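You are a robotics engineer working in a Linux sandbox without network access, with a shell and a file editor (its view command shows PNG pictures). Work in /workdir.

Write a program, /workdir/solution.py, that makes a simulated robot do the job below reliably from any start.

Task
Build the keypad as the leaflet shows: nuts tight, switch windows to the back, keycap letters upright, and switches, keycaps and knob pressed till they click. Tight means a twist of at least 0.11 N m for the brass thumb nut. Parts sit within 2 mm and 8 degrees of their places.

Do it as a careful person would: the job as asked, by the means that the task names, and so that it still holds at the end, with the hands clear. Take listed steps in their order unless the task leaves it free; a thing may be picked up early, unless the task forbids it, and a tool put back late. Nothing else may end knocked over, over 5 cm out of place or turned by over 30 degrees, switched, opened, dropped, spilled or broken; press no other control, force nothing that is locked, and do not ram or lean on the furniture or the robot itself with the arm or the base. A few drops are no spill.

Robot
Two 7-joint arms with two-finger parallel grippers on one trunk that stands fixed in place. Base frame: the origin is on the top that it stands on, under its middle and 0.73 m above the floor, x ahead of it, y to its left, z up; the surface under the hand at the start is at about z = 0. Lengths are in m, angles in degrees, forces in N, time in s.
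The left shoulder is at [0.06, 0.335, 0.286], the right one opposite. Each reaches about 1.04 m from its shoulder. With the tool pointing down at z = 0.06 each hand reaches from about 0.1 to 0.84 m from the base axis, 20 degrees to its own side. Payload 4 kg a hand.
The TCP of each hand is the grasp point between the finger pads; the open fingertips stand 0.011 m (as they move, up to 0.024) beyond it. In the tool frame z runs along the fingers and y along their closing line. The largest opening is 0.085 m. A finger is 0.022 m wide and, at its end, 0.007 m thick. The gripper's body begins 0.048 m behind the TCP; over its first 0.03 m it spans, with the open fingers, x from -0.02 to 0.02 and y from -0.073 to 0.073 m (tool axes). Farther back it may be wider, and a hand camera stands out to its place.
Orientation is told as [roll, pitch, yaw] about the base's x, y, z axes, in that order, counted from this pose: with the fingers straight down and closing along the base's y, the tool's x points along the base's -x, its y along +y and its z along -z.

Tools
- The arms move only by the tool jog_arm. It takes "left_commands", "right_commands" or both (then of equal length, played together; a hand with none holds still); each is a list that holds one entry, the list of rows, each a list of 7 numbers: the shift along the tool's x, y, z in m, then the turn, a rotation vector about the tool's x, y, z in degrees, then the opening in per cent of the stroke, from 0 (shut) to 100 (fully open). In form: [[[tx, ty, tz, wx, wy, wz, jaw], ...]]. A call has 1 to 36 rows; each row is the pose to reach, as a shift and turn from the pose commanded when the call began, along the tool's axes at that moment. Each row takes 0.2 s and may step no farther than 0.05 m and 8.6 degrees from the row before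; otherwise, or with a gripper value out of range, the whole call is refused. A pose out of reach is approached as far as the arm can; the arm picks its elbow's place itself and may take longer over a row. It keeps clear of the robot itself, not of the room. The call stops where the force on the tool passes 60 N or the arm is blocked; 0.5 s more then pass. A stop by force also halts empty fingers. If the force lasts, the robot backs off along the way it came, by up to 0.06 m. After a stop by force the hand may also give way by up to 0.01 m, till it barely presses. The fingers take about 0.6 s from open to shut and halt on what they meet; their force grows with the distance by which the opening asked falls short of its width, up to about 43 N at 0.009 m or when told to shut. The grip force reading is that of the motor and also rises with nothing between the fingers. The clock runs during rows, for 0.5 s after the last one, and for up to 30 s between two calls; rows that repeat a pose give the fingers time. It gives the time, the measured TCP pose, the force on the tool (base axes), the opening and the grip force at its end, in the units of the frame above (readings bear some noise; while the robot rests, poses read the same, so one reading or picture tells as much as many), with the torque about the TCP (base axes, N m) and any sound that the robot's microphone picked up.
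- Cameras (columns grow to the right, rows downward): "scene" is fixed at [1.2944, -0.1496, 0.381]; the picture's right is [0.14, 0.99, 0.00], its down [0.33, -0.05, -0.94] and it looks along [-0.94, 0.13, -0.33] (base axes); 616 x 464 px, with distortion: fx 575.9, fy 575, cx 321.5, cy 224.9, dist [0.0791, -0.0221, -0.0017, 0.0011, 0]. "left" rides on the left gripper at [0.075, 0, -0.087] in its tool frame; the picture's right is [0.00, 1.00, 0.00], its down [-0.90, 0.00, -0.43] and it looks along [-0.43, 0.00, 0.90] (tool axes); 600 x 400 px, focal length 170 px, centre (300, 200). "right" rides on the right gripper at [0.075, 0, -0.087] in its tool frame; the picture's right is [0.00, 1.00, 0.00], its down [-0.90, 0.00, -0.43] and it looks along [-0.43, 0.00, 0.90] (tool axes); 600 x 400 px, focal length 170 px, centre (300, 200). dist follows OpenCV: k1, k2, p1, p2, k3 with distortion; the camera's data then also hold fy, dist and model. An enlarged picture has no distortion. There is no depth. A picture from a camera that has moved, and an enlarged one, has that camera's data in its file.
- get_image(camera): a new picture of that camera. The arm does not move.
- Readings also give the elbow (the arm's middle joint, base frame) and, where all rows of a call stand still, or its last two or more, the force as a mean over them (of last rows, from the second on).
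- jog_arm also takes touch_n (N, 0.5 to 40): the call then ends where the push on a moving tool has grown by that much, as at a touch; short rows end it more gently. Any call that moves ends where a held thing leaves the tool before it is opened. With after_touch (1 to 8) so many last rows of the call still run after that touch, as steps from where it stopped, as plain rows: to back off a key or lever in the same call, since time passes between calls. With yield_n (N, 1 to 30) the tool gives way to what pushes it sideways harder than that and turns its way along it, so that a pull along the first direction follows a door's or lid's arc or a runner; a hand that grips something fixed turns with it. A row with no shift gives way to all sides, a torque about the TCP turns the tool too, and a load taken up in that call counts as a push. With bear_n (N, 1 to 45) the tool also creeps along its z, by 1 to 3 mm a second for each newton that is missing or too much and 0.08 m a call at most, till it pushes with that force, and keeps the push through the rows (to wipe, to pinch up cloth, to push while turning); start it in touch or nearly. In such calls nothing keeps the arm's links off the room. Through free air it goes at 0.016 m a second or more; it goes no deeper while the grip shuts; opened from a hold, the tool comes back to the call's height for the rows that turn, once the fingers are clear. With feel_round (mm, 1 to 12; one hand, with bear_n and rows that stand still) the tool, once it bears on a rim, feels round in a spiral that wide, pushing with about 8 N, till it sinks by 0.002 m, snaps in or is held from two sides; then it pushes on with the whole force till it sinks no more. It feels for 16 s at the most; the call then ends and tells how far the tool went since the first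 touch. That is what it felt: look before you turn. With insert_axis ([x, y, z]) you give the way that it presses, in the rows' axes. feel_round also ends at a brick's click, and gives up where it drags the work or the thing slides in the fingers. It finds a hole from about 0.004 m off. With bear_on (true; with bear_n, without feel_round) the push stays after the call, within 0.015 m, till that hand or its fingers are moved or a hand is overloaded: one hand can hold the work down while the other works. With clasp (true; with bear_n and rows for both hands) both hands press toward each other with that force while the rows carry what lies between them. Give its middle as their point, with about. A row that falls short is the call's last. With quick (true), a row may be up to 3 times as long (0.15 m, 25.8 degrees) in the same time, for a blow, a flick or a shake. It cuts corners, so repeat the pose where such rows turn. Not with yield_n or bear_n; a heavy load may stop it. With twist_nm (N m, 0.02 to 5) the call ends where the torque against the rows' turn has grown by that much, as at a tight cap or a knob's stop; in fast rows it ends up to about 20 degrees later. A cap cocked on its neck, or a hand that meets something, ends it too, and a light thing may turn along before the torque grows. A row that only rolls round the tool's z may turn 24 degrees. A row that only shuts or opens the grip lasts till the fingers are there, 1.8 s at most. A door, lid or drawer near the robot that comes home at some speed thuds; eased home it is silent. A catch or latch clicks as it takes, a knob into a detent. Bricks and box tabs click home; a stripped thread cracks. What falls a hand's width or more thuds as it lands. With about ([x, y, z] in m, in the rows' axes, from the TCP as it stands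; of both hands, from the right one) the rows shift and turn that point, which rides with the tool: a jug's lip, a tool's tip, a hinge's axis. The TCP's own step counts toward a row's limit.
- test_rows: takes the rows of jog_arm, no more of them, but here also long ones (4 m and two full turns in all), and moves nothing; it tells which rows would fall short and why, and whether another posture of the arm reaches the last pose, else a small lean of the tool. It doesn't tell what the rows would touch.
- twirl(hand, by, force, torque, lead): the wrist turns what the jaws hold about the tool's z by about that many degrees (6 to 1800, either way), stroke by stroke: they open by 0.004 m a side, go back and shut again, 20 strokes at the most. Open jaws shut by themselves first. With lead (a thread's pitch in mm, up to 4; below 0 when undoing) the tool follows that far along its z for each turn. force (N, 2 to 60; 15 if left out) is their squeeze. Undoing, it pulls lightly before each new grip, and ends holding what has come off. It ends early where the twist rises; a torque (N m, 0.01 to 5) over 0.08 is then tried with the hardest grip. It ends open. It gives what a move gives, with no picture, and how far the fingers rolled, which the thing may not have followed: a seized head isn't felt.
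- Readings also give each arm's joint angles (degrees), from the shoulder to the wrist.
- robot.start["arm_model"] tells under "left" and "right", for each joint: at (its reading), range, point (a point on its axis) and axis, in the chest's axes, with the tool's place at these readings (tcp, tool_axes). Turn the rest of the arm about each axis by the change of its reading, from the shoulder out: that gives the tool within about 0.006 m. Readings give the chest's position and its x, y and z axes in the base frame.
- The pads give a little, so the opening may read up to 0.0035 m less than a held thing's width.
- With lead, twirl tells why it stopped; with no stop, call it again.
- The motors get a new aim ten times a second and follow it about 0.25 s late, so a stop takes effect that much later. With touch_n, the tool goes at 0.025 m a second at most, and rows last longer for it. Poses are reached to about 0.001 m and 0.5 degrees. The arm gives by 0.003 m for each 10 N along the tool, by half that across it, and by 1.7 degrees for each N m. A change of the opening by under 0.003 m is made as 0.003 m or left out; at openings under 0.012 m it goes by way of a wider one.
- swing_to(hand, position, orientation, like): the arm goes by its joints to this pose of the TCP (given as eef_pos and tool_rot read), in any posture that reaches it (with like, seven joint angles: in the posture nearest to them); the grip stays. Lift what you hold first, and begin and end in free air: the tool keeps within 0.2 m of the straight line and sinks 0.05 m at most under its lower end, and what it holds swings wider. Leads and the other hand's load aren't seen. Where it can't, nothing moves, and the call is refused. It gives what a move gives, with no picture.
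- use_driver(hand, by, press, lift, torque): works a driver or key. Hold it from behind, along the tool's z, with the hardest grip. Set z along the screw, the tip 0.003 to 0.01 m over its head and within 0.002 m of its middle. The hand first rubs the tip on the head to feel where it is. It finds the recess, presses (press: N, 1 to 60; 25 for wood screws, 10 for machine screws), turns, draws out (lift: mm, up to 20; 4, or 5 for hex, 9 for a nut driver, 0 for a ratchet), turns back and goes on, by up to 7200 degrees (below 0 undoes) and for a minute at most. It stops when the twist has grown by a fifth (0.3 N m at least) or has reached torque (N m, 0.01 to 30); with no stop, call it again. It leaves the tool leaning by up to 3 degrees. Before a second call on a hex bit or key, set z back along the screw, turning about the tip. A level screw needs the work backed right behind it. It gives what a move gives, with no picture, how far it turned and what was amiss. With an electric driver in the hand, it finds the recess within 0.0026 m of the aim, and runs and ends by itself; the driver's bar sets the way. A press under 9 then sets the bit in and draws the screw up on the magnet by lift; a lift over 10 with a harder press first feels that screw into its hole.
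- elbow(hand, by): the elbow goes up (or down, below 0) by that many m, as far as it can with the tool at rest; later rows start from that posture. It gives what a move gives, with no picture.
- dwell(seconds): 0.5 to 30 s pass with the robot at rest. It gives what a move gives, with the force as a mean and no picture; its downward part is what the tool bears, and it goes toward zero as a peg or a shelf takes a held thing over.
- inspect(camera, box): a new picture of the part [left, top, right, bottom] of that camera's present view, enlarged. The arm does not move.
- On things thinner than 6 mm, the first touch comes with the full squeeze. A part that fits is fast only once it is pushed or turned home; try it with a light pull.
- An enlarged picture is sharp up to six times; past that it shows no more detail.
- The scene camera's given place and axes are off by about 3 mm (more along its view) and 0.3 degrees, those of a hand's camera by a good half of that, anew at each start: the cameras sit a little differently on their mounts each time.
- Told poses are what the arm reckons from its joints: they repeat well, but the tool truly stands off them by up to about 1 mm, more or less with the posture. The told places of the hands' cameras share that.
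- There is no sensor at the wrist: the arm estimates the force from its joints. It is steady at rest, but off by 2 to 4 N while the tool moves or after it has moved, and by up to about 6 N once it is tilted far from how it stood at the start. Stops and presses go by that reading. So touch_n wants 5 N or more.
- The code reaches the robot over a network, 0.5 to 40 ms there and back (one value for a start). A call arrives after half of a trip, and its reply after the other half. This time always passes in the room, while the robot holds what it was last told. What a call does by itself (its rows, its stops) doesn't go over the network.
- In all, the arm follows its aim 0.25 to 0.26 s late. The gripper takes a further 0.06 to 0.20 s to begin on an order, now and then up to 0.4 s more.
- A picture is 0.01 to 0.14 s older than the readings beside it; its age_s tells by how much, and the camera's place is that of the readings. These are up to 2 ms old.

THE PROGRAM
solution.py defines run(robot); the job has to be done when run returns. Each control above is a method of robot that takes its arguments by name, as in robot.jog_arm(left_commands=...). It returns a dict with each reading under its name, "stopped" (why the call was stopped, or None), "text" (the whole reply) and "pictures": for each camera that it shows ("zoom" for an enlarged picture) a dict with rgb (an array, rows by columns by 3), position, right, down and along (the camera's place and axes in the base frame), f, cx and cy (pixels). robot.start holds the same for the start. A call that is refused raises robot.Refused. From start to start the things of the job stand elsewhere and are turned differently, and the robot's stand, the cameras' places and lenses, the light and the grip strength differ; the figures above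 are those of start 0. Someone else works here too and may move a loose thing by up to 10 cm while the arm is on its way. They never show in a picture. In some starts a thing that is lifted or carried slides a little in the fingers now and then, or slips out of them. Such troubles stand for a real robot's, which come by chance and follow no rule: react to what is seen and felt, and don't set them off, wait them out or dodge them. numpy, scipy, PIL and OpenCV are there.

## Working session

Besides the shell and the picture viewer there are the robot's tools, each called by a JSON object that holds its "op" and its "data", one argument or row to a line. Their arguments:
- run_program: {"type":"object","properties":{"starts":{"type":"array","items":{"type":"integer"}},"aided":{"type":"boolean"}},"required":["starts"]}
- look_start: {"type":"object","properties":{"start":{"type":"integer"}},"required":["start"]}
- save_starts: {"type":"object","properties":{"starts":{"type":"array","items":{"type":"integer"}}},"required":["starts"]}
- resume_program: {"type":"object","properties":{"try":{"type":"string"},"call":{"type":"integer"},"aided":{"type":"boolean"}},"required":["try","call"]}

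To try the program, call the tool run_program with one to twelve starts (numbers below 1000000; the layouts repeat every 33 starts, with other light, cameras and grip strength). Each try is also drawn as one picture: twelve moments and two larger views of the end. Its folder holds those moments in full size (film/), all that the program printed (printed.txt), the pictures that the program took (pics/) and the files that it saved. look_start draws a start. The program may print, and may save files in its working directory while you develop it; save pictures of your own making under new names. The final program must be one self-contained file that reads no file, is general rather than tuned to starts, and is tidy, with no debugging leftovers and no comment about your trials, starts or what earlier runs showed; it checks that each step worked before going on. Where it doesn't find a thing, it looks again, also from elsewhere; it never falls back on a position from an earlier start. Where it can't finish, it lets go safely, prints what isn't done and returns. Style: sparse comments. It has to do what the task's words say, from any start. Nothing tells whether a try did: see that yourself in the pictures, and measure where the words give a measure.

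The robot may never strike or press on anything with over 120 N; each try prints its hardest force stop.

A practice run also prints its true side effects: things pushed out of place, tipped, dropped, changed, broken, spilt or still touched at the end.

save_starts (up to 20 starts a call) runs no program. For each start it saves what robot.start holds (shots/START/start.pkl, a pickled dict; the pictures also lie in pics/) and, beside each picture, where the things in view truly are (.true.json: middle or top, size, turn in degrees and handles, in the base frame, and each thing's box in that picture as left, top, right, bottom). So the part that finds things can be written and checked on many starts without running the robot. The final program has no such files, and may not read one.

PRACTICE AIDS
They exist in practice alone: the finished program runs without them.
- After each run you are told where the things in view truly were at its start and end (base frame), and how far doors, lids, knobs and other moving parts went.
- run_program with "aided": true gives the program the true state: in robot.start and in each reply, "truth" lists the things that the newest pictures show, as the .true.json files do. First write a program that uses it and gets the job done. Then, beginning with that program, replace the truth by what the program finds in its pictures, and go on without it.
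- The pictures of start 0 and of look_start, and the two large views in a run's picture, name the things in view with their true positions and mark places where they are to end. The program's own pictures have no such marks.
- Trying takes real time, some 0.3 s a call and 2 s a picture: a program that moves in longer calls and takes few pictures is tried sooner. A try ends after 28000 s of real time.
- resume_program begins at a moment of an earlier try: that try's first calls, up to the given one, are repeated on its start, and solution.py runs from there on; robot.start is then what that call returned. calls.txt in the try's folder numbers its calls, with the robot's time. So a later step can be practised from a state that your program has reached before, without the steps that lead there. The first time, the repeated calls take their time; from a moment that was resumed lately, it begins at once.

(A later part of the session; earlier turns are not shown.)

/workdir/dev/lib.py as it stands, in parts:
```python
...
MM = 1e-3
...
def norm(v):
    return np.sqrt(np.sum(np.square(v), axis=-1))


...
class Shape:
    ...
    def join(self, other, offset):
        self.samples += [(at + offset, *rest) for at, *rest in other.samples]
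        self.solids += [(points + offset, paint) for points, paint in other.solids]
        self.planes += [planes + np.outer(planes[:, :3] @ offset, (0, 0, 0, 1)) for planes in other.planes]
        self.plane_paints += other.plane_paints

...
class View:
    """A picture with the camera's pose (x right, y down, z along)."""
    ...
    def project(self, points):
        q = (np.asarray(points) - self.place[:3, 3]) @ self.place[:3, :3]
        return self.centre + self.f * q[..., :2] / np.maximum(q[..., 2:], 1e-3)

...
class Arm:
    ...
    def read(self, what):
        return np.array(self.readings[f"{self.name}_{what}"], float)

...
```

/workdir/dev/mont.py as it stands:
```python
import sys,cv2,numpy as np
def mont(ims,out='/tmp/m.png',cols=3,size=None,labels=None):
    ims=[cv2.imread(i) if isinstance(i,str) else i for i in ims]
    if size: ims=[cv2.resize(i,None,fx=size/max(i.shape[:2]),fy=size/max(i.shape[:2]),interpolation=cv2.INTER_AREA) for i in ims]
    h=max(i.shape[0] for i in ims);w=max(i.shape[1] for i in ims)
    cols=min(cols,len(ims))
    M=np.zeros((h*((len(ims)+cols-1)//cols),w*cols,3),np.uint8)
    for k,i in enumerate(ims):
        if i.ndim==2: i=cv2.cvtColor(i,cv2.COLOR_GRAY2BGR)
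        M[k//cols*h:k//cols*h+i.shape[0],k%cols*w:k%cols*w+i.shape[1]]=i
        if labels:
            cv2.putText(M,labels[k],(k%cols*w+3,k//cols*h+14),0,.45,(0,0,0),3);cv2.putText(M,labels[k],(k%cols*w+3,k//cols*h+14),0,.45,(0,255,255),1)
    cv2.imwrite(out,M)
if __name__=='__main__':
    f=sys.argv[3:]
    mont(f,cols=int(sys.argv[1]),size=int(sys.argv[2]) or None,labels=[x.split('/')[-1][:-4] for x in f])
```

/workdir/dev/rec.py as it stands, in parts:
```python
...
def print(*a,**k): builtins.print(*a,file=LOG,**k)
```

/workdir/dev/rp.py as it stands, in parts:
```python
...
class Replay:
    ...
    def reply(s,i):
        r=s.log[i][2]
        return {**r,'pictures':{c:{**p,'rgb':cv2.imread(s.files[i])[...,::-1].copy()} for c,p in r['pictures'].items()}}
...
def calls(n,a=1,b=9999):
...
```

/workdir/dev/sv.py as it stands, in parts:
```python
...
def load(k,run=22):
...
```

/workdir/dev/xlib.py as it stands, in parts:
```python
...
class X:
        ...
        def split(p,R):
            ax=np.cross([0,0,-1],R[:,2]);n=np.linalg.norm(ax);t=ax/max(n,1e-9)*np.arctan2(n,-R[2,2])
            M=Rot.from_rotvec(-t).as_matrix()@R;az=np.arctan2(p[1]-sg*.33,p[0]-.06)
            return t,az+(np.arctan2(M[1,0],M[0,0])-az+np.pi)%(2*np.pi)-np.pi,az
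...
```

```bash
cd /workdir/runs; ls -la --time-style=full-iso 027_start30 | head -20; ls 027_start30/pics | wc -l; ls -la --time-style=full-iso 027_start30/pics | sed -n '4p;100p;300p;600p;$p'; ls -ld --time-style=full-iso 02[3-7]*; ls -la --time-style=full-iso ../solution.py; head -5 027_start30/calls.txt | cut -c1-200; cat 027_start30/printed.txt | tail -5 | cut -c1-300
```

```text
total 8852
drwxr-xr-x  4 agent agent    4096 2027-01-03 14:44:57.405913092 +0000 .
drwxr-xr-x 59 agent agent    4096 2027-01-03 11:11:48.325373670 +0000 ..
-rw-r--r--  1 agent agent   13221 1970-01-01 00:00:00.000000000 +0000 calls.txt
drwxr-xr-x  2 agent agent    4096 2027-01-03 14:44:56.985913074 +0000 film
-rw-r--r--  1 agent agent 1296731 1970-01-01 00:00:00.000000000 +0000 film.png
-rw-r--r--  1 agent agent   10409 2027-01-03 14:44:25.113911730 +0000 log.txt
-rw-r--r--  1 agent agent  136441 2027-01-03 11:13:42.867625807 +0000 o104.jpg
-rw-r--r--  1 agent agent  109230 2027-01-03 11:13:45.649378618 +0000 o108.jpg
-rw-r--r--  1 agent agent   99224 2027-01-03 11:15:05.849075059 +0000 o117.jpg
-rw-r--r--  1 agent agent  115792 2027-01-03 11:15:06.004470041 +0000 o117h.jpg
-rw-r--r--  1 agent agent   32423 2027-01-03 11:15:11.265381383 +0000 o120.jpg
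-rw-r--r--  1 agent agent   32540 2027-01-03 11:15:13.599288993 +0000 o123.jpg
-rw-r--r--  1 agent agent   31445 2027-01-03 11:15:20.309495012 +0000 o129.jpg
-rw-r--r--  1 agent agent   31890 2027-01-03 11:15:23.049382727 +0000 o132.jpg
-rw-r--r--  1 agent agent   36124 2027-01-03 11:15:28.161382942 +0000 o136.jpg
-rw-r--r--  1 agent agent   56070 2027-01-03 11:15:32.497383125 +0000 o138.jpg
-rw-r--r--  1 agent agent   37244 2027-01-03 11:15:34.133253890 +0000 o140.jpg
-rw-r--r--  1 agent agent   53925 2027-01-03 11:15:53.174190439 +0000 o145.jpg
-rw-r--r--  1 agent agent   33624 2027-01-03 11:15:53.274800441 +0000 o145h.jpg
256
-rw-r--r-- 1 agent agent    196 1970-01-01 00:00:00.000000000 +0000 000_left.json
-rw-r--r-- 1 agent agent    196 1970-01-01 00:00:00.000000000 +0000 085_zoom.json
-rw-r--r-- 1 agent agent 301329 1970-01-01 00:00:00.000000000 +0000 721_zoom.png
drwxr-xr-x 4 agent agent 4096 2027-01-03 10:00:34.353193401 +0000 023_start1
drwxr-xr-x 4 agent agent 4096 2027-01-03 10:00:48.749194008 +0000 023_start12
drwxr-xr-x 4 agent agent 4096 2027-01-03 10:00:49.349194033 +0000 023_start13
drwxr-xr-x 4 agent agent 4096 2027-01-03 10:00:44.613193834 +0000 023_start16
drwxr-xr-x 4 agent agent 4096 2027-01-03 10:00:42.749193755 +0000 023_start20
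drwxr-xr-x 4 agent agent 4096 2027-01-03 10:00:28.261193144 +0000 023_start25
drwxr-xr-x 4 agent agent 4096 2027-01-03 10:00:45.097193854 +0000 023_start26
drwxr-xr-x 4 agent agent 4096 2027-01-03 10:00:45.961193891 +0000 023_start28
drwxr-xr-x 4 agent agent 4096 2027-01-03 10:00:30.706068780 +0000 023_start29
drwxr-xr-x 4 agent agent 4096 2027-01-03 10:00:41.533193704 +0000 023_start5
drwxr-xr-x 4 agent agent 4096 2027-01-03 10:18:26.969238642 +0000 024_start23
drwxr-xr-x 4 agent agent 4096 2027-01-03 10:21:55.857247453 +0000 024_start31
drwxr-xr-x 4 agent agent 4096 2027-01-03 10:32:51.681275114 +0000 025_start30
drwxr-xr-x 4 agent agent 4096 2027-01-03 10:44:01.745303376 +0000 025_start31
drwxr-xr-x 4 agent agent 4096 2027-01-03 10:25:52.209257422 +0000 025_start32
drwxr-xr-x 4 agent agent 4096 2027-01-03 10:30:18.617268658 +0000 025_start6
drwxr-xr-x 4 agent agent 4096 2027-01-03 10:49:05.333316181 +0000 026_start30
drwxr-xr-x 4 agent agent 4096 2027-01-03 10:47:53.765313163 +0000 026_start31
drwxr-xr-x 4 agent agent 4096 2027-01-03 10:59:26.229342370 +0000 026_start32
drwxr-xr-x 4 agent agent 4096 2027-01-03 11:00:30.225345069 +0000 026_start6
drwxr-xr-x 4 agent agent 4096 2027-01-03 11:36:26.781436029 +0000 027_start2
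drwxr-xr-x 4 agent agent 4096 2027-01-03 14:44:57.405913092 +0000 027_start30
drwxr-xr-x 4 agent agent 4096 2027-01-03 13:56:46.609791163 +0000 027_start31
-rw-r--r-- 1 agent agent 92475 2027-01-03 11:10:05.797916106 +0000 ../solution.py
1 2.5 s jog_arm
2 3.7 s jog_arm
3 6.0 s swing_to
4 7.0 s jog_arm
5 10.2 s swing_to
```

```bash
cd /workdir/dev && cat rec.py rp.py; ls /tmp/bash_jobs.*/ -lt --time-style=full-iso | head
```

```text
import pickle,time,traceback
np.set_printoptions(precision=2,suppress=True,linewidth=200)
class Rec:
    def __init__(s,r):
        s.prefix=None
        if r.start['clock']>0:
            import sys;sys.path.insert(0,'/workdir/dev');from rp import Replay
            a,n=open('/workdir/dev/resume.txt').read().split();s.prefix=(a,int(n));r=Hybrid(Replay(a),int(n),r)
        s.r=r;s.start=r.start;s.Refused=r.Refused;s.log=[];s.n=0
    def __getattr__(s,n):
        f=getattr(s.r,n)
        def g(**k):
            s.n+=1
            try: r=f(**k)
            except s.Refused as e: s.log.append((n,k,str(e)));raise
            s.log.append((n,k,{**r,'pictures':{c:{a:b for a,b in p.items() if a!='rgb'} for c,p in r.get('pictures',{}).items()}}));s.last=r
            return r
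        return g
    def save(s): pickle.dump((s.start,s.log,s.prefix),open('rec.pkl','wb'))
def show(a,tag=''):
    r=a.readings
    extra=[l for l in r['text'].split('\n') if not l.startswith(('left_','right_','chest','clock','left joints allow','right joints allow'))]
    print(tag,'#%d'%a.robot.n,'t',r['clock'],a.tool[:3,3]/MM,'F',a.read('contact_force'),'w %.1f'%(a.opening/MM),a.read('grasp_force'),[e[:200].split(": the force on the tool ch")[0] for e in extra])
def truth(B,*names):
    T={}
    for c in ('scene','left','right'):
        for t in B.robot.get_image(camera=c)['truth']: T[t['name'],tuple(t['centre'])]=t
    for t in T.values():
        if any(n in t['name'] for n in names): print('   truth',t['name'],t['centre'],t['yaw'],t['tilt'],t['foot_top_z'])
    return list(T.values())
NAMES={'base':'keypad base','board':'keypad circuit board','plate':'switch plate','nut':'brass thumb nut','knob':'volume knob'}
def tname(p): return NAMES.get(p.kind) or p.name.replace('switch','key switch')
class Hybrid:
    def __init__(s,old,n,new): s.old,s.N,s.new,s.start=old,n,new,old.start;s.Refused=old.Refused=new.Refused
    def __getattr__(s,name): return getattr(s.old if s.old.n<s.N else s.new,name)
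import builtins,os
LOG=None if os.getcwd().endswith('dev') else open('log.txt','w',buffering=1)
def print(*a,**k): builtins.print(*a,file=LOG,**k)
import pickle,glob,cv2,numpy as np,os,sys
np.set_printoptions(precision=2,suppress=True,linewidth=200)
def folder(n):
    n=str(n)
    if '_' in n: a,b=n.split('_');return '/workdir/runs/%03d_start%s'%(int(a),b)
    return glob.glob('/workdir/runs/%03d_*'%int(n))[0]
class End(BaseException): pass
class Replay:
    class Refused(Exception): pass
    def __init__(s,n,strict=True):
        s.d=folder(n);s.start,s.log,*pre=pickle.load(open(s.d+'/rec.pkl','rb'));s.n=0;s.strict=strict
        files=sorted((f for f in glob.glob(s.d+'/pics/*.png') if not os.path.basename(f).startswith('000_')),key=lambda f:int(os.path.basename(f).split('_')[0]))
        if pre and pre[0]: files=[f for i,f in Replay(pre[0][0]).files.items() if i<pre[0][1]]+files
        idx=[i for i,(n,k,r) in enumerate(s.log) if not isinstance(r,str) and r['pictures']]
        s.files=dict(zip(idx,files))
        if len(idx)!=len(files): print('pictures',len(idx),'files',len(files))
    def reply(s,i):
        r=s.log[i][2]
        return {**r,'pictures':{c:{**p,'rgb':cv2.imread(s.files[i])[...,::-1].copy()} for c,p in r['pictures'].items()}}
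    def __getattr__(s,name):
        def g(**k):
            if s.n>=len(s.log): raise End('end of log')
            n,k0,r=s.log[s.n]
            if n!=name: raise End(f'diverged at {s.n+1}: {name} vs {n}')
            s.n+=1
            if isinstance(r,str): raise s.Refused(r)
            return s.reply(s.n-1)
        return g
def calls(n,a=1,b=9999):
    R=Replay(n)
    for i,(name,k,r) in enumerate(R.log,1):
        if not a<=i<=b: continue
        if i-1 in R.files: print(i,os.path.basename(R.files[i-1]),k['camera'][0],end=' | ');continue
        h=k.get('hand') or ('left' if 'left_commands' in k else 'right')
        if isinstance(r,str): print('\n',i,name,'REFUSED',r,{a:np.round(b,3) if a!='hand' else b for a,b in k.items()});continue
        extra=[l[:200] for l in r['text'].split('\n') if not l.startswith(('left_','right_','chest','clock','left joints allow','right joints allow'))]
        arg=np.round(r[h+'_joint angles']) if name=='swing_to' else np.round(np.array(k[h+'_commands'][0][-1])*[1e3,1e3,1e3,1,1,1,.85],1)[[0,1,2,5,6]].tolist() if name=='jog_arm' else ''
        print(i,name[:5],h[0],r['clock'],arg,*[f'{a}={b}' for a,b in k.items() if np.ndim(b)==0 and a!='hand'],'->',np.array(r[h+'_eef_pos'])*1e3,'F',r[h+'_contact_force'],'T',r[h+'_ft_torque'][2],'w%.1f'%(r[h+'_gripper_width']*1e3),*[e[:90] for e in extra])
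if __name__=='__main__': calls(sys.argv[1],*map(int,sys.argv[2:]))
total 4
drwx------ 2 agent agent 4096 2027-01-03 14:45:26.201138732 +0000 392543f988d3
```

```bash
cd /workdir/runs && cat > ../dev/tm.py <<'E'
import glob,os,sys,re
for d in sys.argv[1:]:
    c={int(l.split()[0]):float(l.split()[1]) for l in open(d+'/calls.txt') if l[0].isdigit()}
    f=sorted((os.path.getmtime(x),int(re.findall(r'o(\d+)',os.path.basename(x))[0])) for x in glob.glob(d+'/o*.jpg'))
    print(d,'total %.0f'%(f[-1][0]-f[0][0]),' '.join('%d-%d:%.0fs/%.0fsim'%(a[1],b[1],b[0]-a[0],c.get(b[1],0)-c.get(a[1],0)) for a,b in zip(f,f[1:]) if b[0]-a[0]>12))
E
python3 ../dev/tm.py 027_start31 027_start30 027_start2 026_start6 025_start31
```

```text
027_start31 total 9766 65-72:12s/12sim 107-114:14s/7sim 130-135:16s/6sim 135-142:24s/12sim 142-214:1384s/142sim 214-218:77s/7sim 231-238:39s/22sim 238-246:76s/20sim 246-274:732s/52sim 274-323:1430s/95sim 323-340:492s/29sim 340-349:111s/13sim 349-373:690s/42sim 373-390:535s/29sim 390-407:502s/29sim 407-416:114s/13sim 416-440:682s/43sim 440-457:492s/29sim 457-474:490s/29sim 474-483:114s/13sim 483-507:669s/42sim 507-524:502s/29sim 524-541:483s/29sim
027_start30 total 12626 96-104:16s/14sim 108-117:80s/23sim 140-145:19s/7sim 145-152:34s/20sim 152-228:1474s/145sim 228-245:521s/30sim 245-258:401s/22sim 258-267:119s/14sim 267-279:316s/19sim 279-283:83s/9sim 285-321:37s/41sim 337-346:66s/18sim 346-422:2144s/151sim 422-439:537s/32sim 439-456:542s/31sim 456-465:148s/13sim 465-493:946s/52sim 493-514:627s/38sim 514-531:482s/30sim 531-540:130s/13sim 540-564:746s/42sim 564-581:516s/30sim 581-598:504s/30sim 598-607:133s/13sim 607-631:831s/42sim 631-648:539s/30sim 648-665:525s/30sim
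027_start2 total 1426 61-66:13s/9sim 95-103:16s/14sim 127-134:13s/7sim 160-165:19s/6sim 165-173:34s/21sim 173-233:1137s/112sim 233-237:62s/9sim 237-273:31s/38sim
026_start6 total 811 102-109:21s/23sim 121-128:28s/15sim 128-132:152s/39sim 132-136:117s/39sim 136-140:116s/38sim 140-144:119s/39sim 144-148:107s/40sim 148-152:19s/14sim 152-156:52s/31sim
025_start31 total 1162 103-110:16s/12sim 124-131:17s/10sim 131-204:780s/219sim 229-314:239s/149sim
```

```bash
cd /workdir/dev && cat > tq.py <<'E'
from rp import *
R=Replay(sys.argv[1]);a,b=map(int,sys.argv[2:4])
for i,(n,k,r) in enumerate(R.log,1):
    if a<=i<=b and n=='jog_arm':
        h='left' if 'left_commands' in k else 'right';o='right' if h=='left' else 'left';row=k[h+'_commands'][0][-1]
        print(i,h[0],r['clock'],'%4.0f jaw%4.1f'%(row[5],row[6]*.85),'T',r[h+'_ft_torque'],'F',r[h+'_contact_force'],'w%.1f g%.0f'%(r[h+'_gripper_width']*1e3,r[h+'_grasp_force']),'yaw',r[h+'_tool_rot'][2],'z%.1f'%(r[h+'_eef_pos'][2]*1e3),'| oF',r[o+'_contact_force'],[l for l in r['text'].split('\n') if 'heard' in l])
E
python3 - 27_31 186 210 < tq.py; echo; python3 - 27_31 311 338 < tq.py; echo; python3 - 27_2 220 231 < tq.py; grep -v sight_ ../runs/027_start30/log.txt | cut -c1-100| awk '/stroke/{printf "%s ", $4; next} /height.*nut/{print "h",$6}'
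```

```text
186 r 234.8    0 jaw11.2 T [0.13, 0.37, 0.04] F [0.5, -0.8, 2.3] w15.1 g18 yaw -80.2 z52.1 | oF [0.4, 2.0, 14.4] []
187 r 237.6  180 jaw11.2 T [-0.06, -0.05, 0.02] F [-0.8, 0.2, -2.0] w15.1 g18 yaw 99.5 z51.5 | oF [0.4, 2.0, 14.9] []
188 r 238.9    0 jaw24.2 T [-0.02, -0.1, 0.03] F [-0.6, 0.7, -2.2] w24.8 g0 yaw 99.5 z51.7 | oF [0.5, 2.0, 14.5] []
189 r 241.7 -180 jaw24.2 T [-0.27, -0.06, -0.04] F [-1.2, 1.6, 0.4] w24.8 g0 yaw -80.4 z51.8 | oF [0.4, 2.1, 14.4] []
190 r 243.3    0 jaw11.2 T [-0.2, -0.08, 0.05] F [-1.3, 1.1, 0.7] w15.1 g18 yaw -80.2 z51.2 | oF [0.4, 2.0, 14.6] []
191 r 246.2  180 jaw11.2 T [-0.09, 0.17, 0.24] F [0.7, 0.1, -1.3] w16.0 g19 yaw 99.6 z51.2 | oF [0.6, 1.8, 14.3] []
192 r 247.3    0 jaw24.2 T [-0.11, 0.09, 0.17] F [0.3, 0.9, -1.2] w24.8 g0 yaw 99.6 z51.5 | oF [0.6, 1.9, 14.4] []
193 r 250.2 -180 jaw24.2 T [-0.03, 0.13, 0.03] F [-0.4, 0.4, -1.4] w24.8 g0 yaw -80.4 z51.6 | oF [0.5, 1.9, 14.4] []
194 r 251.9    0 jaw11.2 T [-0.08, 0.19, 0.07] F [-0.2, 0.6, -0.7] w16.0 g18 yaw -80.2 z51.6 | oF [0.5, 1.9, 14.5] []
195 r 254.7  180 jaw11.2 T [-0.24, -0.18, 0.13] F [-0.7, 2.4, -1.0] w16.0 g18 yaw 99.7 z51.7 | oF [0.6, 1.8, 14.4] []
196 r 256.0    0 jaw24.2 T [-0.26, -0.17, 0.05] F [-0.8, 2.0, -1.1] w24.8 g0 yaw 99.8 z51.8 | oF [0.6, 1.9, 14.3] []
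197 r 258.8 -180 jaw24.2 T [-0.01, 0.02, 0.08] F [0.2, 0.7, -0.6] w24.8 g0 yaw -79.9 z51.9 | oF [0.4, 1.8, 14.4] []
198 r 260.6    0 jaw11.2 T [-0.02, -0.09, 0.07] F [-0.4, 0.7, -1.6] w16.0 g18 yaw -80.5 z51.6 | oF [0.6, 1.8, 14.4] []
199 r 263.4  180 jaw11.2 T [-0.03, -0.21, 0.13] F [-1.2, 0.7, -1.2] w16.0 g18 yaw 99.6 z51.9 | oF [0.6, 1.7, 14.4] []
200 r 264.5    0 jaw24.2 T [-0.05, -0.2, 0.05] F [-1.0, 0.6, -1.2] w24.8 g0 yaw 99.6 z52.0 | oF [0.6, 1.8, 14.4] []
201 r 267.5 -180 jaw24.2 T [0.16, -0.37, 0.2] F [-1.5, -0.4, -0.2] w24.8 g0 yaw -80.5 z51.1 | oF [0.5, 1.9, 14.1] []
202 r 269.1    0 jaw11.2 T [0.19, -0.29, 0.24] F [-1.3, -0.5, 0.0] w16.0 g18 yaw -80.5 z51.0 | oF [0.6, 1.7, 14.3] []
203 r 271.9  180 jaw11.2 T [0.04, 0.06, 0.07] F [-0.3, -0.6, 1.7] w16.0 g18 yaw 99.7 z51.9 | oF [0.7, 1.7, 14.1] []
204 r 273.0    0 jaw24.2 T [-0.07, 0.2, -0.01] F [1.0, 1.3, -0.8] w23.9 g0 yaw 99.5 z51.2 | oF [0.6, 1.7, 14.2] []
205 r 275.8 -180 jaw24.2 T [-0.23, -0.14, -0.01] F [0.1, 1.1, -0.9] w23.9 g0 yaw -80.3 z52.3 | oF [0.5, 1.8, 14.4] []
206 r 276.9    0 jaw11.2 T [-0.25, -0.02, 0.1] F [-1.4, -0.3, -0.6] w16.0 g20 yaw -80.2 z50.9 | oF [0.6, 1.7, 14.2] []
207 r 279.6  180 jaw11.2 T [0.05, -0.08, 0.04] F [-1.9, -0.4, -0.3] w16.0 g17 yaw 99.6 z51.9 | oF [0.6, 1.9, 14.4] []
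208 r 280.8    0 jaw24.2 T [0.01, -0.13, 0.01] F [-1.5, 0.1, -0.4] w23.9 g0 yaw 99.7 z52.0 | oF [0.5, 1.8, 14.4] []
209 r 281.7  -30 jaw24.2 T [-0.04, -0.15, -0.05] F [-0.6, -0.2, 0.4] w23.9 g0 yaw 129.7 z52.2 | oF [0.6, 1.8, 14.2] []
210 r 282.8    0 jaw 0.0 T [-0.14, -0.14, 0.05] F [-2.3, -1.2, 0.2] w16.0 g31 yaw 129.7 z51.2 | oF [0.7, 1.8, 14.3] []

311 r 477.3    0 jaw11.2 T [-0.21, -0.04, 0.08] F [0.4, 1.6, -0.3] w16.0 g18 yaw -79.9 z51.7 | oF [1.4, 1.5, 9.9] []
312 r 480.0  180 jaw11.2 T [-0.04, 0.08, 0.06] F [-0.4, 0.7, -0.2] w16.0 g18 yaw 100.0 z51.8 | oF [1.6, 1.5, 10.0] []
313 r 481.1    0 jaw24.2 T [-0.07, 0.05, 0.01] F [0.1, 0.9, -0.1] w24.8 g0 yaw 100.1 z51.9 | oF [1.5, 1.5, 9.9] []
314 r 483.8 -180 jaw24.2 T [-0.44, -0.11, -0.03] F [-1.3, 1.9, -0.1] w24.8 g0 yaw -79.8 z51.8 | oF [1.6, 1.4, 9.7] []
315 r 485.4    0 jaw11.2 T [-0.48, -0.07, -0.05] F [-0.9, 1.9, -0.2] w16.0 g18 yaw -79.8 z51.7 | oF [1.6, 1.4, 9.8] []
316 r 488.1  180 jaw11.2 T [0.04, -0.18, 0.14] F [-1.2, -0.9, -0.6] w16.0 g18 yaw 99.9 z51.9 | oF [1.6, 1.5, 10.0] []
317 r 489.1    0 jaw24.2 T [0.05, -0.19, 0.11] F [-0.4, -0.5, -1.2] w24.8 g0 yaw 99.9 z51.9 | oF [1.5, 1.5, 9.7] []
318 r 490.1  -30 jaw24.2 T [-0.3, -0.11, 0.04] F [-1.2, 2.0, -0.2] w24.8 g0 yaw 130.3 z51.5 | oF [1.5, 1.5, 9.8] []
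319 r 491.4    0 jaw 0.0 T [-0.31, -0.1, 0.05] F [-1.9, 0.8, 0.7] w15.7 g30 yaw 130.2 z51.6 | oF [1.7, 1.5, 9.8] []
320 r 493.1   30 jaw 0.0 T [-0.2, -0.05, 0.18] F [-0.2, 0.0, -0.6] w16.0 g31 yaw 100.2 z51.6 | oF [1.7, 1.5, 9.8] []
321 r 494.2    0 jaw24.2 T [-0.19, -0.06, 0.08] F [-0.3, 0.9, -1.1] w24.8 g0 yaw 100.3 z51.7 | oF [1.6, 1.5, 9.9] []
322 r 495.3    0 jaw24.2 T [-0.34, 0.08, -0.08] F [1.0, 1.8, -1.7] w24.8 g0 yaw 100.3 z96.9 | oF [1.6, 1.5, 9.9] []
324 r 498.9  -89 jaw24.2 T [0.08, 0.06, -0.08] F [0.0, 0.3, -1.2] w24.8 g0 yaw -170.3 z96.6 | oF [1.6, 1.5, 9.8] []
325 r 501.4    0 jaw24.2 T [0.06, -0.03, 0.12] F [-1.2, 0.5, -0.8] w24.8 g0 yaw -170.5 z51.3 | oF [1.6, 1.5, 9.7] []
326 r 503.0   90 jaw24.2 T [-0.12, 0.01, 0.05] F [-0.1, 1.4, -0.7] w24.8 g0 yaw 99.4 z51.8 | oF [1.6, 1.5, 10.0] []
327 r 505.7 -180 jaw24.2 T [-0.2, -0.13, 0.08] F [-0.8, 1.6, 0.2] w24.8 g0 yaw -80.0 z51.7 | oF [1.7, 1.4, 9.6] []
328 r 506.8    0 jaw11.2 T [-0.28, 0.01, 0.04] F [-0.1, 1.9, 0.0] w15.7 g18 yaw -80.5 z51.6 | oF [1.5, 1.5, 9.7] []
329 r 509.5  180 jaw11.2 T [-0.11, 0.12, -0.01] F [-1.2, 0.2, 1.2] w16.0 g18 yaw 99.4 z52.1 | oF [1.6, 1.5, 10.0] []
330 r 510.6    0 jaw24.2 T [-0.23, -0.06, 0.03] F [-0.7, 1.6, -1.4] w23.9 g0 yaw 99.4 z51.0 | oF [1.6, 1.4, 9.8] []
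331 r 513.2 -180 jaw24.2 T [-0.3, 0.0, 0.07] F [0.3, 1.3, 0.4] w23.9 g0 yaw -80.3 z51.5 | oF [1.6, 1.4, 9.7] []
332 r 514.4    0 jaw11.2 T [-0.24, 0.11, 0.09] F [0.8, 1.0, 0.7] w15.7 g19 yaw -80.3 z51.5 | oF [1.7, 1.5, 9.7] []
333 r 517.0  180 jaw11.2 T [-0.09, -0.01, 0.01] F [-1.0, 0.1, -0.7] w16.0 g18 yaw 99.5 z52.0 | oF [1.7, 1.5, 9.8] []
334 r 518.3    0 jaw24.2 T [-0.12, -0.11, -0.01] F [-0.8, 0.1, -0.3] w24.8 g0 yaw 99.6 z51.5 | oF [1.6, 1.5, 9.8] []
335 r 519.2  -30 jaw24.2 T [-0.17, -0.07, 0.04] F [-1.4, 1.3, -0.4] w24.8 g0 yaw 129.8 z51.4 | oF [1.6, 1.4, 9.6] []
336 r 520.5    0 jaw 0.0 T [-0.22, 0.08, 0.01] F [-1.5, 0.8, 0.1] w15.7 g31 yaw 129.8 z51.2 | oF [1.6, 1.4, 9.7] []
337 r 522.2   30 jaw 0.0 T [-0.1, -0.1, 0.13] F [-0.5, 1.1, -0.6] w16.0 g31 yaw 99.6 z51.3 | oF [1.7, 1.5, 10.0] []
338 r 523.4    0 jaw24.2 T [-0.08, -0.09, 0.01] F [-0.2, 1.2, -0.7] w24.8 g0 yaw 99.6 z51.3 | oF [1.7, 1.4, 9.8] []

220 l 285.2 -180 jaw24.2 T [0.11, -0.01, -0.15] F [-0.1, -1.1, -1.2] w24.4 g0 yaw -43.9 z51.5 | oF [-1.4, 0.8, 9.5] []
221 l 286.3    0 jaw11.2 T [0.13, -0.12, -0.07] F [-0.7, -1.2, -1.1] w15.2 g22 yaw -43.9 z51.6 | oF [-1.5, 0.8, 9.6] []
222 l 289.1  180 jaw11.2 T [0.23, -0.41, 0.04] F [-3.4, 0.5, -0.1] w15.2 g21 yaw 135.7 z51.4 | oF [-1.3, 0.8, 9.3] []
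223 l 290.2    0 jaw24.2 T [0.21, -0.53, 0.09] F [-2.9, -1.3, -0.7] w24.4 g0 yaw 136.0 z51.4 | oF [-1.4, 0.8, 9.6] []
224 l 292.8 -180 jaw24.2 T [0.03, -0.13, -0.26] F [-1.3, 0.5, -1.0] w24.4 g0 yaw -43.8 z52.2 | oF [-1.4, 0.9, 9.5] []
225 l 293.9    0 jaw11.2 T [-0.04, -0.13, -0.23] F [-1.1, 0.8, -0.7] w15.2 g22 yaw -43.9 z51.8 | oF [-1.3, 0.9, 9.5] []
226 l 296.6  180 jaw11.2 T [0.14, -0.32, 0.04] F [-5.6, -2.6, 1.3] w16.1 g23 yaw 135.8 z52.0 | oF [-1.3, 0.8, 9.6] []
227 l 297.7    0 jaw24.2 T [0.16, -0.31, -0.1] F [-3.0, -1.5, -0.5] w24.9 g0 yaw 135.7 z51.2 | oF [-1.3, 0.9, 9.5] []
228 l 298.7  -30 jaw24.2 T [-0.18, -0.15, -0.12] F [-1.9, 1.1, -1.4] w24.9 g0 yaw 166.2 z51.5 | oF [-1.3, 1.0, 9.2] []
229 l 299.8    0 jaw 0.0 T [-0.09, -0.18, -0.13] F [-2.1, -1.1, 0.0] w16.1 g44 yaw 165.7 z52.0 | oF [-1.2, 1.0, 9.5] []
230 l 301.5   30 jaw 0.0 T [0.23, -0.28, 0.34] F [-1.5, -1.3, -0.7] w15.6 g44 yaw 136.7 z52.0 | oF [-1.3, 1.0, 9.6] []
231 l 302.6    0 jaw24.2 T [0.06, -0.28, 0.09] F [-1.0, 0.1, -1.0] w24.4 g0 yaw 135.7 z52.0 | oF [-1.2, 1.0, 9.5] []
h 4.92
h 5.21
0.02 0.01 0.00 -0.03 -0.02 0.00 0.01 -0.08 0.10 0.04 -0.01 0.06 0.07 0.07 0.04 0.02 0.09 0.30 h 2.80
0.08 0.11 0.18 h 2.88
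0.14 0.11 h -0.97
h -0.62
0.11 0.22 h -1.04
h 5.18
h 5.44
0.02 0.01 0.01 -0.02 0.08 -0.12 0.03 0.01 -0.02 -0.02 -0.06 -0.02 -0.11 -0.03 -0.15 0.01 -0.07 0.00 h -0.86
-0.11 0.01 -0.01 h -0.95
-0.07 -0.01 -0.05 h -0.81
h 0.43
-0.17 0.05 -0.02 -0.02 -0.09 -0.03 h -0.71
-0.09 -0.16 -0.05 0.03 h -0.84
-0.08 0.05 0.02 h -0.85
h -0.16
-0.03 -0.07 0.02 0.06 -0.01 h -0.97
-0.14 -0.13 0.01 h -0.93
-0.02 -0.09 -0.01 h -0.92
h -0.26
0.10 0.01 -0.09 -0.01 0.05 h -0.96
-0.05 -0.05 0.02 h -0.98
-0.04 -0.07 0.02 h -1.03
```

```bash
cd /workdir/dev && grep -l twirl ../runs/*/calls.txt; cat > /tmp/a.py <<'E'
from rp import *
for d in sorted(glob.glob('/workdir/runs/*')):
    if not os.path.exists(d+'/rec.pkl') or 'twirl' not in open(d+'/calls.txt').read(): continue
    L=pickle.load(open(d+'/rec.pkl','rb'))[1]
    for i,(n,k,r) in enumerate(L):
        if n=='twirl' and not isinstance(r,str):
            p=L[i-1][2];h=k['hand']
            print(d[-12:],i,k,'dt %.1f'%(r['clock']-p['clock']),'q7',p[h+'_joint angles'][6],r[h+'_joint angles'][6],[l[:400] for l in r['text'].split('\n') if not l.startswith(('left','right','chest','clock'))])
E
python3 - < /tmp/a.py; python3 - 27_30 425 437 < tq.py
```

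```text
../runs/014_start31/calls.txt
../runs/015_start31/calls.txt
../runs/016_start31/calls.txt
../runs/017_start31/calls.txt
../runs/018_start31/calls.txt
../runs/019_start31/calls.txt
../runs/020_start31/calls.txt
../runs/026_start32/calls.txt
../runs/026_start6/calls.txt
425 l 668.6   90 jaw24.2 T [-0.03, 0.1, -0.1] F [0.7, 0.4, -0.7] w24.4 g0 yaw 94.6 z50.6 | oF [-1.0, 0.0, 11.6] []
426 l 672.0 -180 jaw24.2 T [0.1, 0.0, -0.08] F [0.6, -0.3, 1.2] w24.4 g0 yaw -85.0 z51.2 | oF [-1.2, -0.1, 11.4] []
427 l 673.9    0 jaw11.2 T [0.21, 0.1, -0.08] F [1.3, 1.3, 1.1] w15.6 g19 yaw -85.0 z50.5 | oF [-1.3, 0.1, 11.5] []
428 l 676.7  180 jaw11.2 T [-0.03, 0.11, -0.1] F [-2.2, -0.4, 1.3] w15.6 g18 yaw 94.5 z51.2 | oF [-1.1, 0.1, 11.4] []
429 l 677.8    0 jaw24.2 T [-0.04, -0.09, 0.01] F [0.0, 0.0, 1.3] w24.8 g0 yaw 95.0 z50.5 | oF [-1.3, -0.2, 11.8] []
430 l 680.7 -180 jaw24.2 T [-0.08, 0.09, -0.08] F [0.3, -0.2, -0.4] w24.8 g0 yaw -84.8 z51.3 | oF [-1.1, 0.0, 11.6] []
431 l 681.9    0 jaw11.2 T [-0.13, 0.12, -0.09] F [0.5, 0.1, -0.4] w15.6 g19 yaw -84.8 z51.2 | oF [-1.1, -0.3, 11.6] []
432 l 684.7  180 jaw11.2 T [0.03, -0.05, -0.11] F [-2.0, -0.1, 2.2] w15.6 g18 yaw 94.6 z51.4 | oF [-1.2, 0.1, 11.4] []
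433 l 685.9    0 jaw24.2 T [0.2, -0.1, -0.12] F [-0.2, -1.2, -0.4] w24.8 g0 yaw 95.2 z50.8 | oF [-1.1, -0.2, 11.5] []
434 l 686.9  -30 jaw24.2 T [0.2, 0.14, -0.09] F [0.7, -0.8, 0.3] w24.8 g0 yaw 125.1 z51.5 | oF [-1.1, 0.1, 11.4] []
435 l 688.1    0 jaw 0.0 T [0.08, 0.02, -0.03] F [-0.1, -0.1, 0.3] w15.2 g38 yaw 125.0 z50.8 | oF [-1.2, 0.0, 11.4] []
436 l 689.8   30 jaw 0.0 T [0.12, 0.07, -0.16] F [0.4, -0.6, 0.0] w15.6 g38 yaw 94.9 z50.9 | oF [-1.3, 0.0, 11.6] []
437 l 691.0    0 jaw24.2 T [0.13, 0.09, -0.15] F [0.3, -0.7, 0.0] w24.4 g0 yaw 94.9 z50.9 | oF [-1.3, -0.2, 11.6] []Traceback (most recent call last):
  File "<stdin>", line 8, in <module>
KeyError: 'clock'
```

```bash
cd /workdir/dev && rm -f /tmp/m.png; R=../runs/027_start30; python3 mont.py 4 390 $R/o145h.jpg $R/o152h.jpg $R/o228h.jpg $R/o258h.jpg $R/o267h.jpg $R/o346h.jpg $R/o422h.jpg $R/o465h.jpg
```

```text
(no output)
```

View /tmp/m.png

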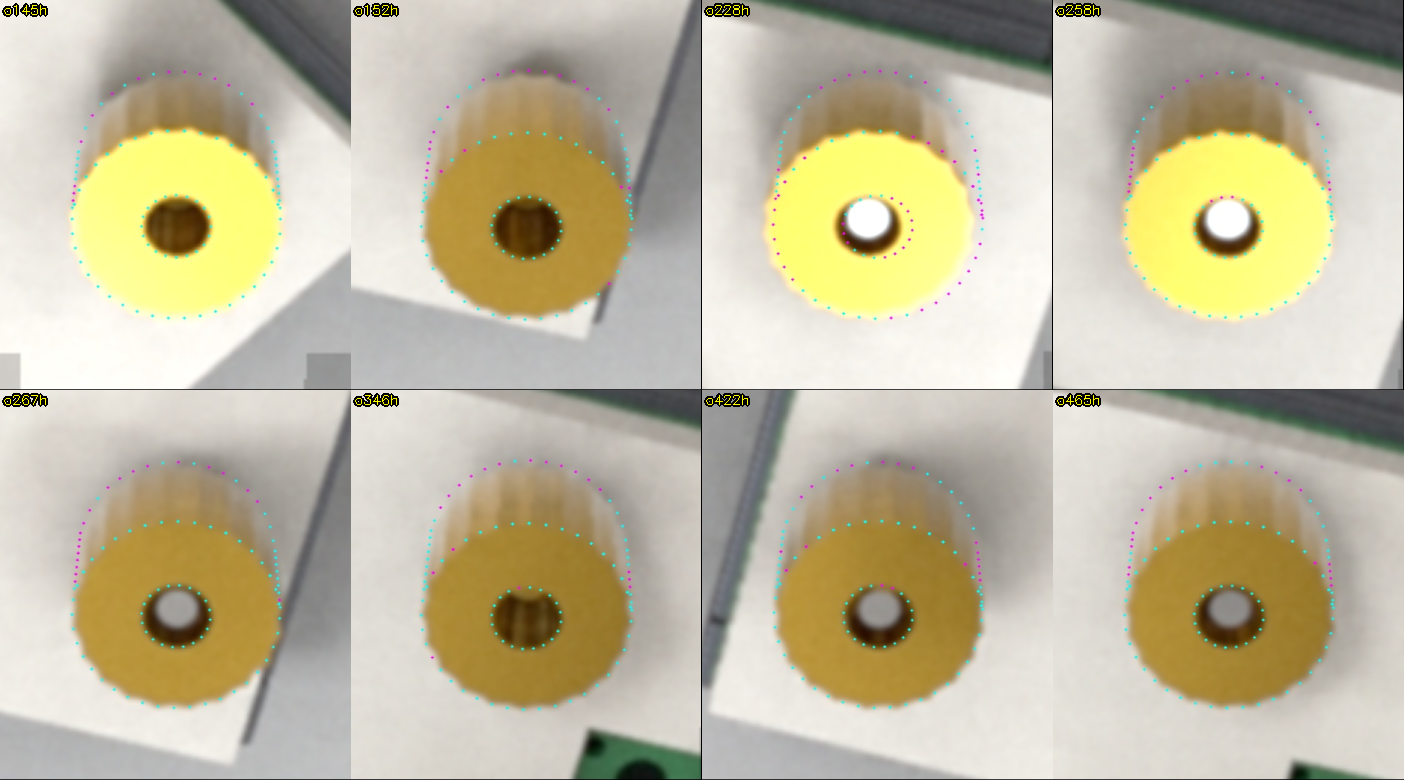

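```bash
cd /workdir/dev && grep -c -i crack ../runs/027*/log.txt; grep sight_ ../runs/027_start30/log.txt | tail -15 | cut -c1-100; cat > /tmp/a.py <<'E'
from rp import *
for d in sorted(glob.glob('/workdir/runs/*')):
    if not os.path.exists(d+'/rec.pkl') or 'twirl' not in open(d+'/calls.txt').read(): continue
    L=pickle.load(open(d+'/rec.pkl','rb'))[1];p=None
    for i,(n,k,r) in enumerate(L):
        if n=='twirl' and not isinstance(r,str) and p:
            h=k['hand']
            print(d[-11:],i,[v for a,v in k.items()],'dt %.1f'%(r['clock']-p['clock']),'q7',p[h+'_joint angles'][6],r[h+'_joint angles'][6],[l[:300] for l in r['text'].split('\n') if not l.startswith(('left','right','chest','clock'))])
        if not isinstance(r,str) and 'clock' in r: p=r
E
python3 - < /tmp/a.py | awk '!s[substr($0,13)]++' | head -20
```

```text
../runs/027_start2/log.txt:0
../runs/027_start30/log.txt:0
../runs/027_start31/log.txt:0
#422 t661 sight_keypad [430.7 154.4  -0.3] y-10 t0 ag0.99 d[ 0.5  0.2 -0. ] r[-0.  -0.  -0.8]  
#439 t692 sight_keypad [431.2 154.1  -0.5] y-10 t0 ag1.00 d[ 0.5 -0.2 -0.2] r[-0.   0.  -0.1]  
#456 t723 sight_keypad [430.9 154.2  -0.7] y-10 t0 ag1.00 d[-0.3  0.1 -0.2] r[-0.   0.   0.1]  
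#465 t736 sight_keypad [431.6 154.3  -0.6] y-10 t0 ag1.00 d[0.7 0.1 0.1] r[-0. -0.  0.]  
#493 t788 sight_keypad [431.7 154.7  -0.5] y-10 t0 ag1.00 d[0.1 0.4 0.1] r[-0.  -0.  -0.4]  
#514 t827 sight_keypad [431.9 154.4  -0.5] y-11 t0 ag1.00 d[ 0.2 -0.3 -0. ] r[-0.  -0.  -0.4]  
#531 t857 sight_keypad [432.2 154.4  -0.7] y-11 t0 ag1.00 d[ 0.3 -0.1 -0.2] r[-0.   0.  -0.2]  
#540 t870 sight_keypad [432.3 154.5  -0.5] y-11 t0 ag1.00 d[0.  0.1 0.2] r[-0.  -0.   0.1]  
#564 t912 sight_keypad [432.6 154.6  -0.8] y-11 t0 ag1.00 d[ 0.4  0.1 -0.3] r[-0.   0.  -0.4]  
#581 t942 sight_keypad [432.8 154.7  -0.6] y-12 t0 ag1.00 d[0.1 0.1 0.2] r[-0.  -0.  -0.3]  
#598 t972 sight_keypad [433.3 154.6  -0.6] y-12 t0 ag1.00 d[ 0.5 -0.1 -0. ] r[-0. -0. -0.]  
#607 t986 sight_keypad [433.4 154.7  -0.6] y-11 t0 ag1.00 d[0.1 0.1 0. ] r[-0.  -0.   0.1]  
#631 t1028 sight_keypad [433.3 155.2  -0.7] y-12 t0 ag1.00 d[-0.   0.6 -0.1] r[-0.   0.  -0.5]  
#648 t1058 sight_keypad [433.7 155.   -0.5] y-12 t0 ag1.00 d[ 0.4 -0.3  0.2] r[-0.  -0.  -0.3]  
#665 t1088 sight_keypad [434.1 155.   -0.6] y-12 t0 ag1.00 d[ 0.4  0.  -0.1] r[-0.  -0.  -0.1]  
014_start31 123 ['right', 1800, 0.8, 0.15] dt 59.9 q7 -118.3 -173.6 ['fingers rolled: 830.0', 'strokes: 6']
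014_start31 127 ['right', 1800, 0.8, 0.15] dt 69.5 q7 -173.6 -172.2 ['fingers rolled: 900.0', 'strokes: 6']
014_start31 131 ['right', 1800, 0.8, 0.15] dt 49.2 q7 -172.2 -56.8 ['fingers rolled: 425.0', 'strokes: 5', 'stopped: the twist at the wrist rose to the torque asked for']
026_start32 154 ['right', 450, 0.8, 0.15] dt 33.5 q7 -2.0 -70.3 ['fingers rolled: 450.0', 'strokes: 4']
026_start32 158 ['right', 450, 0.8, 0.15] dt 33.2 q7 -6.9 -73.1 ['fingers rolled: 450.0', 'strokes: 4']
026_start32 162 ['right', 450, 0.8, 0.15] dt 33.2 q7 -9.1 -74.0 ['fingers rolled: 450.0', 'strokes: 4']
026_start32 166 ['right', 450, 0.8, 0.15] dt 33.3 q7 -9.6 -74.5 ['fingers rolled: 450.0', 'strokes: 4']
026_start32 170 ['right', 450, 0.8, 0.15] dt 30.2 q7 -9.9 -114.5 ['fingers rolled: 352.0', 'strokes: 4', 'stopped: the twist at the wrist rose to the torque asked for']
026_start32 174 ['right', 450, 0.8, 0.15] dt 15.6 q7 -9.7 -37.2 ['fingers rolled: 61.0', 'strokes: 3', 'stopped: the twist at the wrist rose to the torque asked for']
/026_start6 129 ['right', 450, 0.8, 0.15] dt 33.5 q7 13.6 -64.0 ['fingers rolled: 450.0', 'strokes: 4']
/026_start6 133 ['right', 450, 0.8, 0.15] dt 33.3 q7 5.8 -67.9 ['fingers rolled: 450.0', 'strokes: 4']
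/026_start6 137 ['right', 450, 0.8, 0.15] dt 32.8 q7 2.9 -68.6 ['fingers rolled: 450.0', 'strokes: 4']
/026_start6 141 ['right', 450, 0.8, 0.15] dt 33.5 q7 1.5 -70.1 ['fingers rolled: 450.0', 'strokes: 4']
/026_start6 145 ['right', 450, 0.8, 0.15] dt 32.4 q7 1.0 -135.7 ['fingers rolled: 380.0', 'strokes: 4', 'stopped: the twist at the wrist rose to the torque asked for']
/026_start6 149 ['right', 450, 0.8, 0.15] dt 11.3 q7 -1.0 -1.8 ['fingers rolled: 0.0', 'strokes: 2', 'stopped: the twist at the wrist rose to the torque asked for']
/026_start6 153 ['right', 450, 0.8, 0.15] dt 26.8 q7 -1.6 -35.2 ['fingers rolled: 224.0', 'strokes: 4', 'stopped: the twist at the wrist rose to the torque asked for']
```

```bash
cd /workdir/dev && grep -n -E "sight|stroke" ../runs/025_start31/log.txt | cut -c1-110 | sed -n '3,30p'; python3 rp.py 25_31 133 140 | cut -c1-220; grep -E "sight" ../runs/026_start6/log.txt | cut -c1-100 | tail -9
```

```text
133 jog_a l 149.0 [0.0, 0.0, 0.0, -90.0, 24.2] -> [435.4 -34.2  51.2] F [0.1, 0.3, -0.4] T 0.01 w23.9
134 jog_a l 150.1 [0.0, 0.0, 0.0, 0.0, 11.2] -> [434.8 -33.6  50.9] F [0.6, 0.9, 0.5] T -0.01 w15.7
135 jog_a l 155.2 [0.0, 0.0, 0.0, 180.0, 11.2] bear_n=8 -> [435.6 -34.7  50.2] F [-1.4, 0.9, 6.7] T 0.14 w15.1
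136 jog_a l 156.3 [-0.0, -0.0, -2.4, 0.0, 24.2] -> [435.2 -34.1  48.1] F [0.3, 2.2, 1.4] T 0.19 w24.8
137 jog_a l 162.8 [0.0, 0.0, -0.9, -180.0, 24.2] -> [435.3 -33.8  48.9] F [-1.1, -0.1, -0.1] T 0.03 w24.8
138 jog_a l 164.7 [0.0, 0.0, 0.0, 0.0, 11.2] -> [435.2 -33.7  48.8] F [-1.2, 0.1, -0.1] T 0.01 w15.1
139 jog_a l 169.8 [0.0, 0.0, 0.0, 180.0, 11.2] bear_n=8 -> [435.4 -34.5  48.2] F [-1.4, 1.9, 7.2] T 0.09 w15.1
140 jog_a l 170.9 [-0.0, -0.0, -2.4, 0.0, 24.2] -> [435.6 -33.8  46.6] F [-1.3, 0.7, 1.3] T 0.05 w24.8
#128 t174 sight_keypad [238.6 150.    0.9] y164 t0 ag0.96 d[-0.8  0.1 -0.1] r[-0.  -0.  -0.3]  
#132 t213 sight_keypad [238.7 150.5   1. ] y164 t0 ag0.62 d[0.1 0.5 0.1] r[-0.  -0.  -0.8]  
#136 t252 sight_keypad [238.1 150.8   0.9] y163 t0 ag0.69 d[-0.6  0.3 -0.1] r[-0.   0.  -0.4]  
#140 t290 sight_keypad [237.4 150.5   0.8] y163 t0 ag0.71 d[-0.7 -0.3 -0.1] r[-0.   0.  -0.4]  
#144 t329 sight_keypad [237.4 151.    0.8] y163 t0 ag0.64 d[0.  0.6 0. ] r[-0.   0.   0.1]  
#148 t370 sight_keypad [238.3 154.5   0.7] y160 t0 ag0.58 d[ 0.9  3.5 -0.1] r[-0.  -0.  -2.9]  
#152 t384 sight_keypad [238.2 154.8   0.6] y160 t0 ag0.70 d[-0.1  0.3 -0.2] r[ 0.  0. -0.]  
#156 t415 sight_keypad [238.2 154.8   0.6] y160 t0 ag0.23 d[ 0.3  0.2 -0. ] r[-0.  0.  0.] !! the ke
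  File "solution.py", line 1515, in sight_keypadgrep: ../runs/025_start31/log.txt: No such file or directory
```

```bash
cd /workdir/dev && python3 rp.py 27_2 145 148 | cut -c1-330; rm -f /tmp/m.png; R=../runs/027_start2; python3 mont.py 3 400 $R/o146.jpg $R/o273.jpg $(ls $R/pics/*zoom.png | tail -1)
```

```text
145 jog_a l 147.6 [15.4, 0.0, -42.3, 0.0, 4.2] -> [833.8  76.4  71.7] F [0.0, 0.9, -2.2] T -0.1 w15.6
146 167_zoom.png l | 147 swing l 150.6 [32. 51.  1. 75. -6. 33. 10.] -> [643.8 -35.7  71.6] F [-0.1, -0.8, -1.7] T -0.02 w3.5 stopped (left hand): the held thing left the tool; the commanded pose is now the measured 
148 swing l 153.1 [ 23.  52.   0.  64.  -0.  64. -23.] -> [623.1  87.9  97.9] F [-1.4, -0.7, -2.6] T -0.11 w3.5
```

View /tmp/m.png

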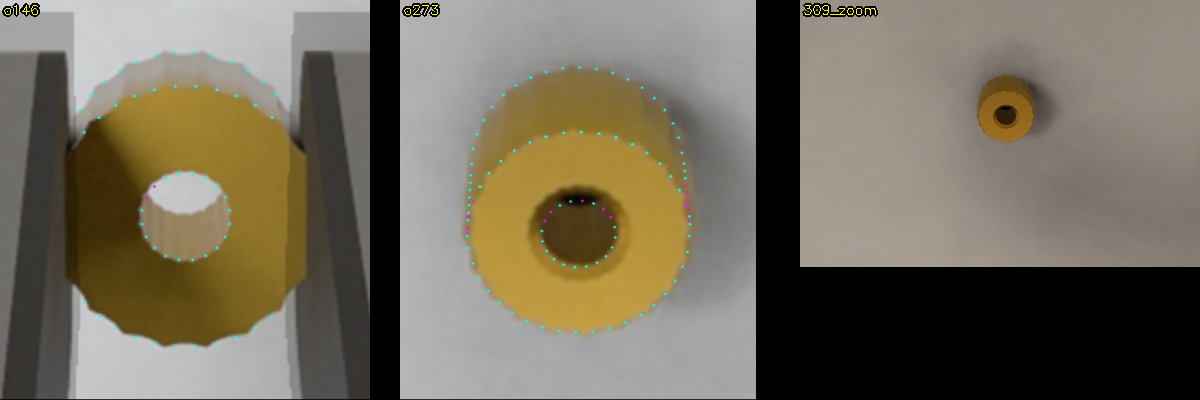

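```bash
cd /workdir/dev && cat re.sh; cat > /tmp/a.py <<'E'
from rp import *
from lib import *
R=Replay('27_2');ims=[]
for i,p,z in((272,(697,-48,6),1),(138,(840.6,73,6),1),(141,(840.6,73,6),1),(148,(623,86.7,6),1)):
    v=View(R.reply(i)['pictures']['zoom'],np.eye(4),np.ones(3));c=v.project(np.array(p)*MM);d=norm(v.place[:3,3]-np.array(p)*MM);s=24/(v.f/d*MM)
    print(i,R.log[i][1],d,v.f,v.place[:3,3])
    ims.append(cv2.warpAffine(R.reply(i)['pictures']['zoom']['rgb'],np.array([[s,0,300-c[0]*s],[0,s,330-c[1]*s]]),(600,660),flags=cv2.INTER_CUBIC)[...,::-1])
cv2.imwrite('/tmp/m.png',cv2.resize(np.hstack(ims),None,fx=.66,fy=.66,interpolation=cv2.INTER_AREA))
E
rm -f /tmp/m.png; python3 - < /tmp/a.py
```

```text
#!/bin/bash
# re.sh 24_31 : replays solution.py offline on a recorded run; overlays go to /tmp/o/
cd /workdir/dev; mkdir -p /tmp/o; python3 - "$@" <<'Q'
import sys,os
from rp import *
g={};exec(compile(open('/workdir/solution.py').read(),'/workdir/solution.py','exec'),g);g['OUT']='/tmp/o/'+sys.argv[1]+'_';g['Rec'].save=lambda s:0
try: g['run'](Replay(sys.argv[1]))
except End as e: print('END',e)
Q
272 {'camera': 'right', 'box': [250.0, 159.66666666666666, 350.0, 226.33333333333334]} 0.19447791648410878 1018.6 [ 0.76 -0.09  0.18]
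138 {'camera': 'left', 'box': [249.0, 159.66666666666666, 349.0, 226.33333333333334]} 0.1955669961931205 1018.6 [0.78 0.02 0.18]
141 {'camera': 'left', 'box': [249.0, 166.66666666666666, 349.0, 233.33333333333334]} 0.17636533106027388 1018.6 [0.85 0.06 0.18]
148 {'camera': 'left', 'box': [250.0, 160.66666666666666, 350.0, 227.33333333333334]} 0.19450449866262734 1018.6 [0.7  0.09 0.19]
```

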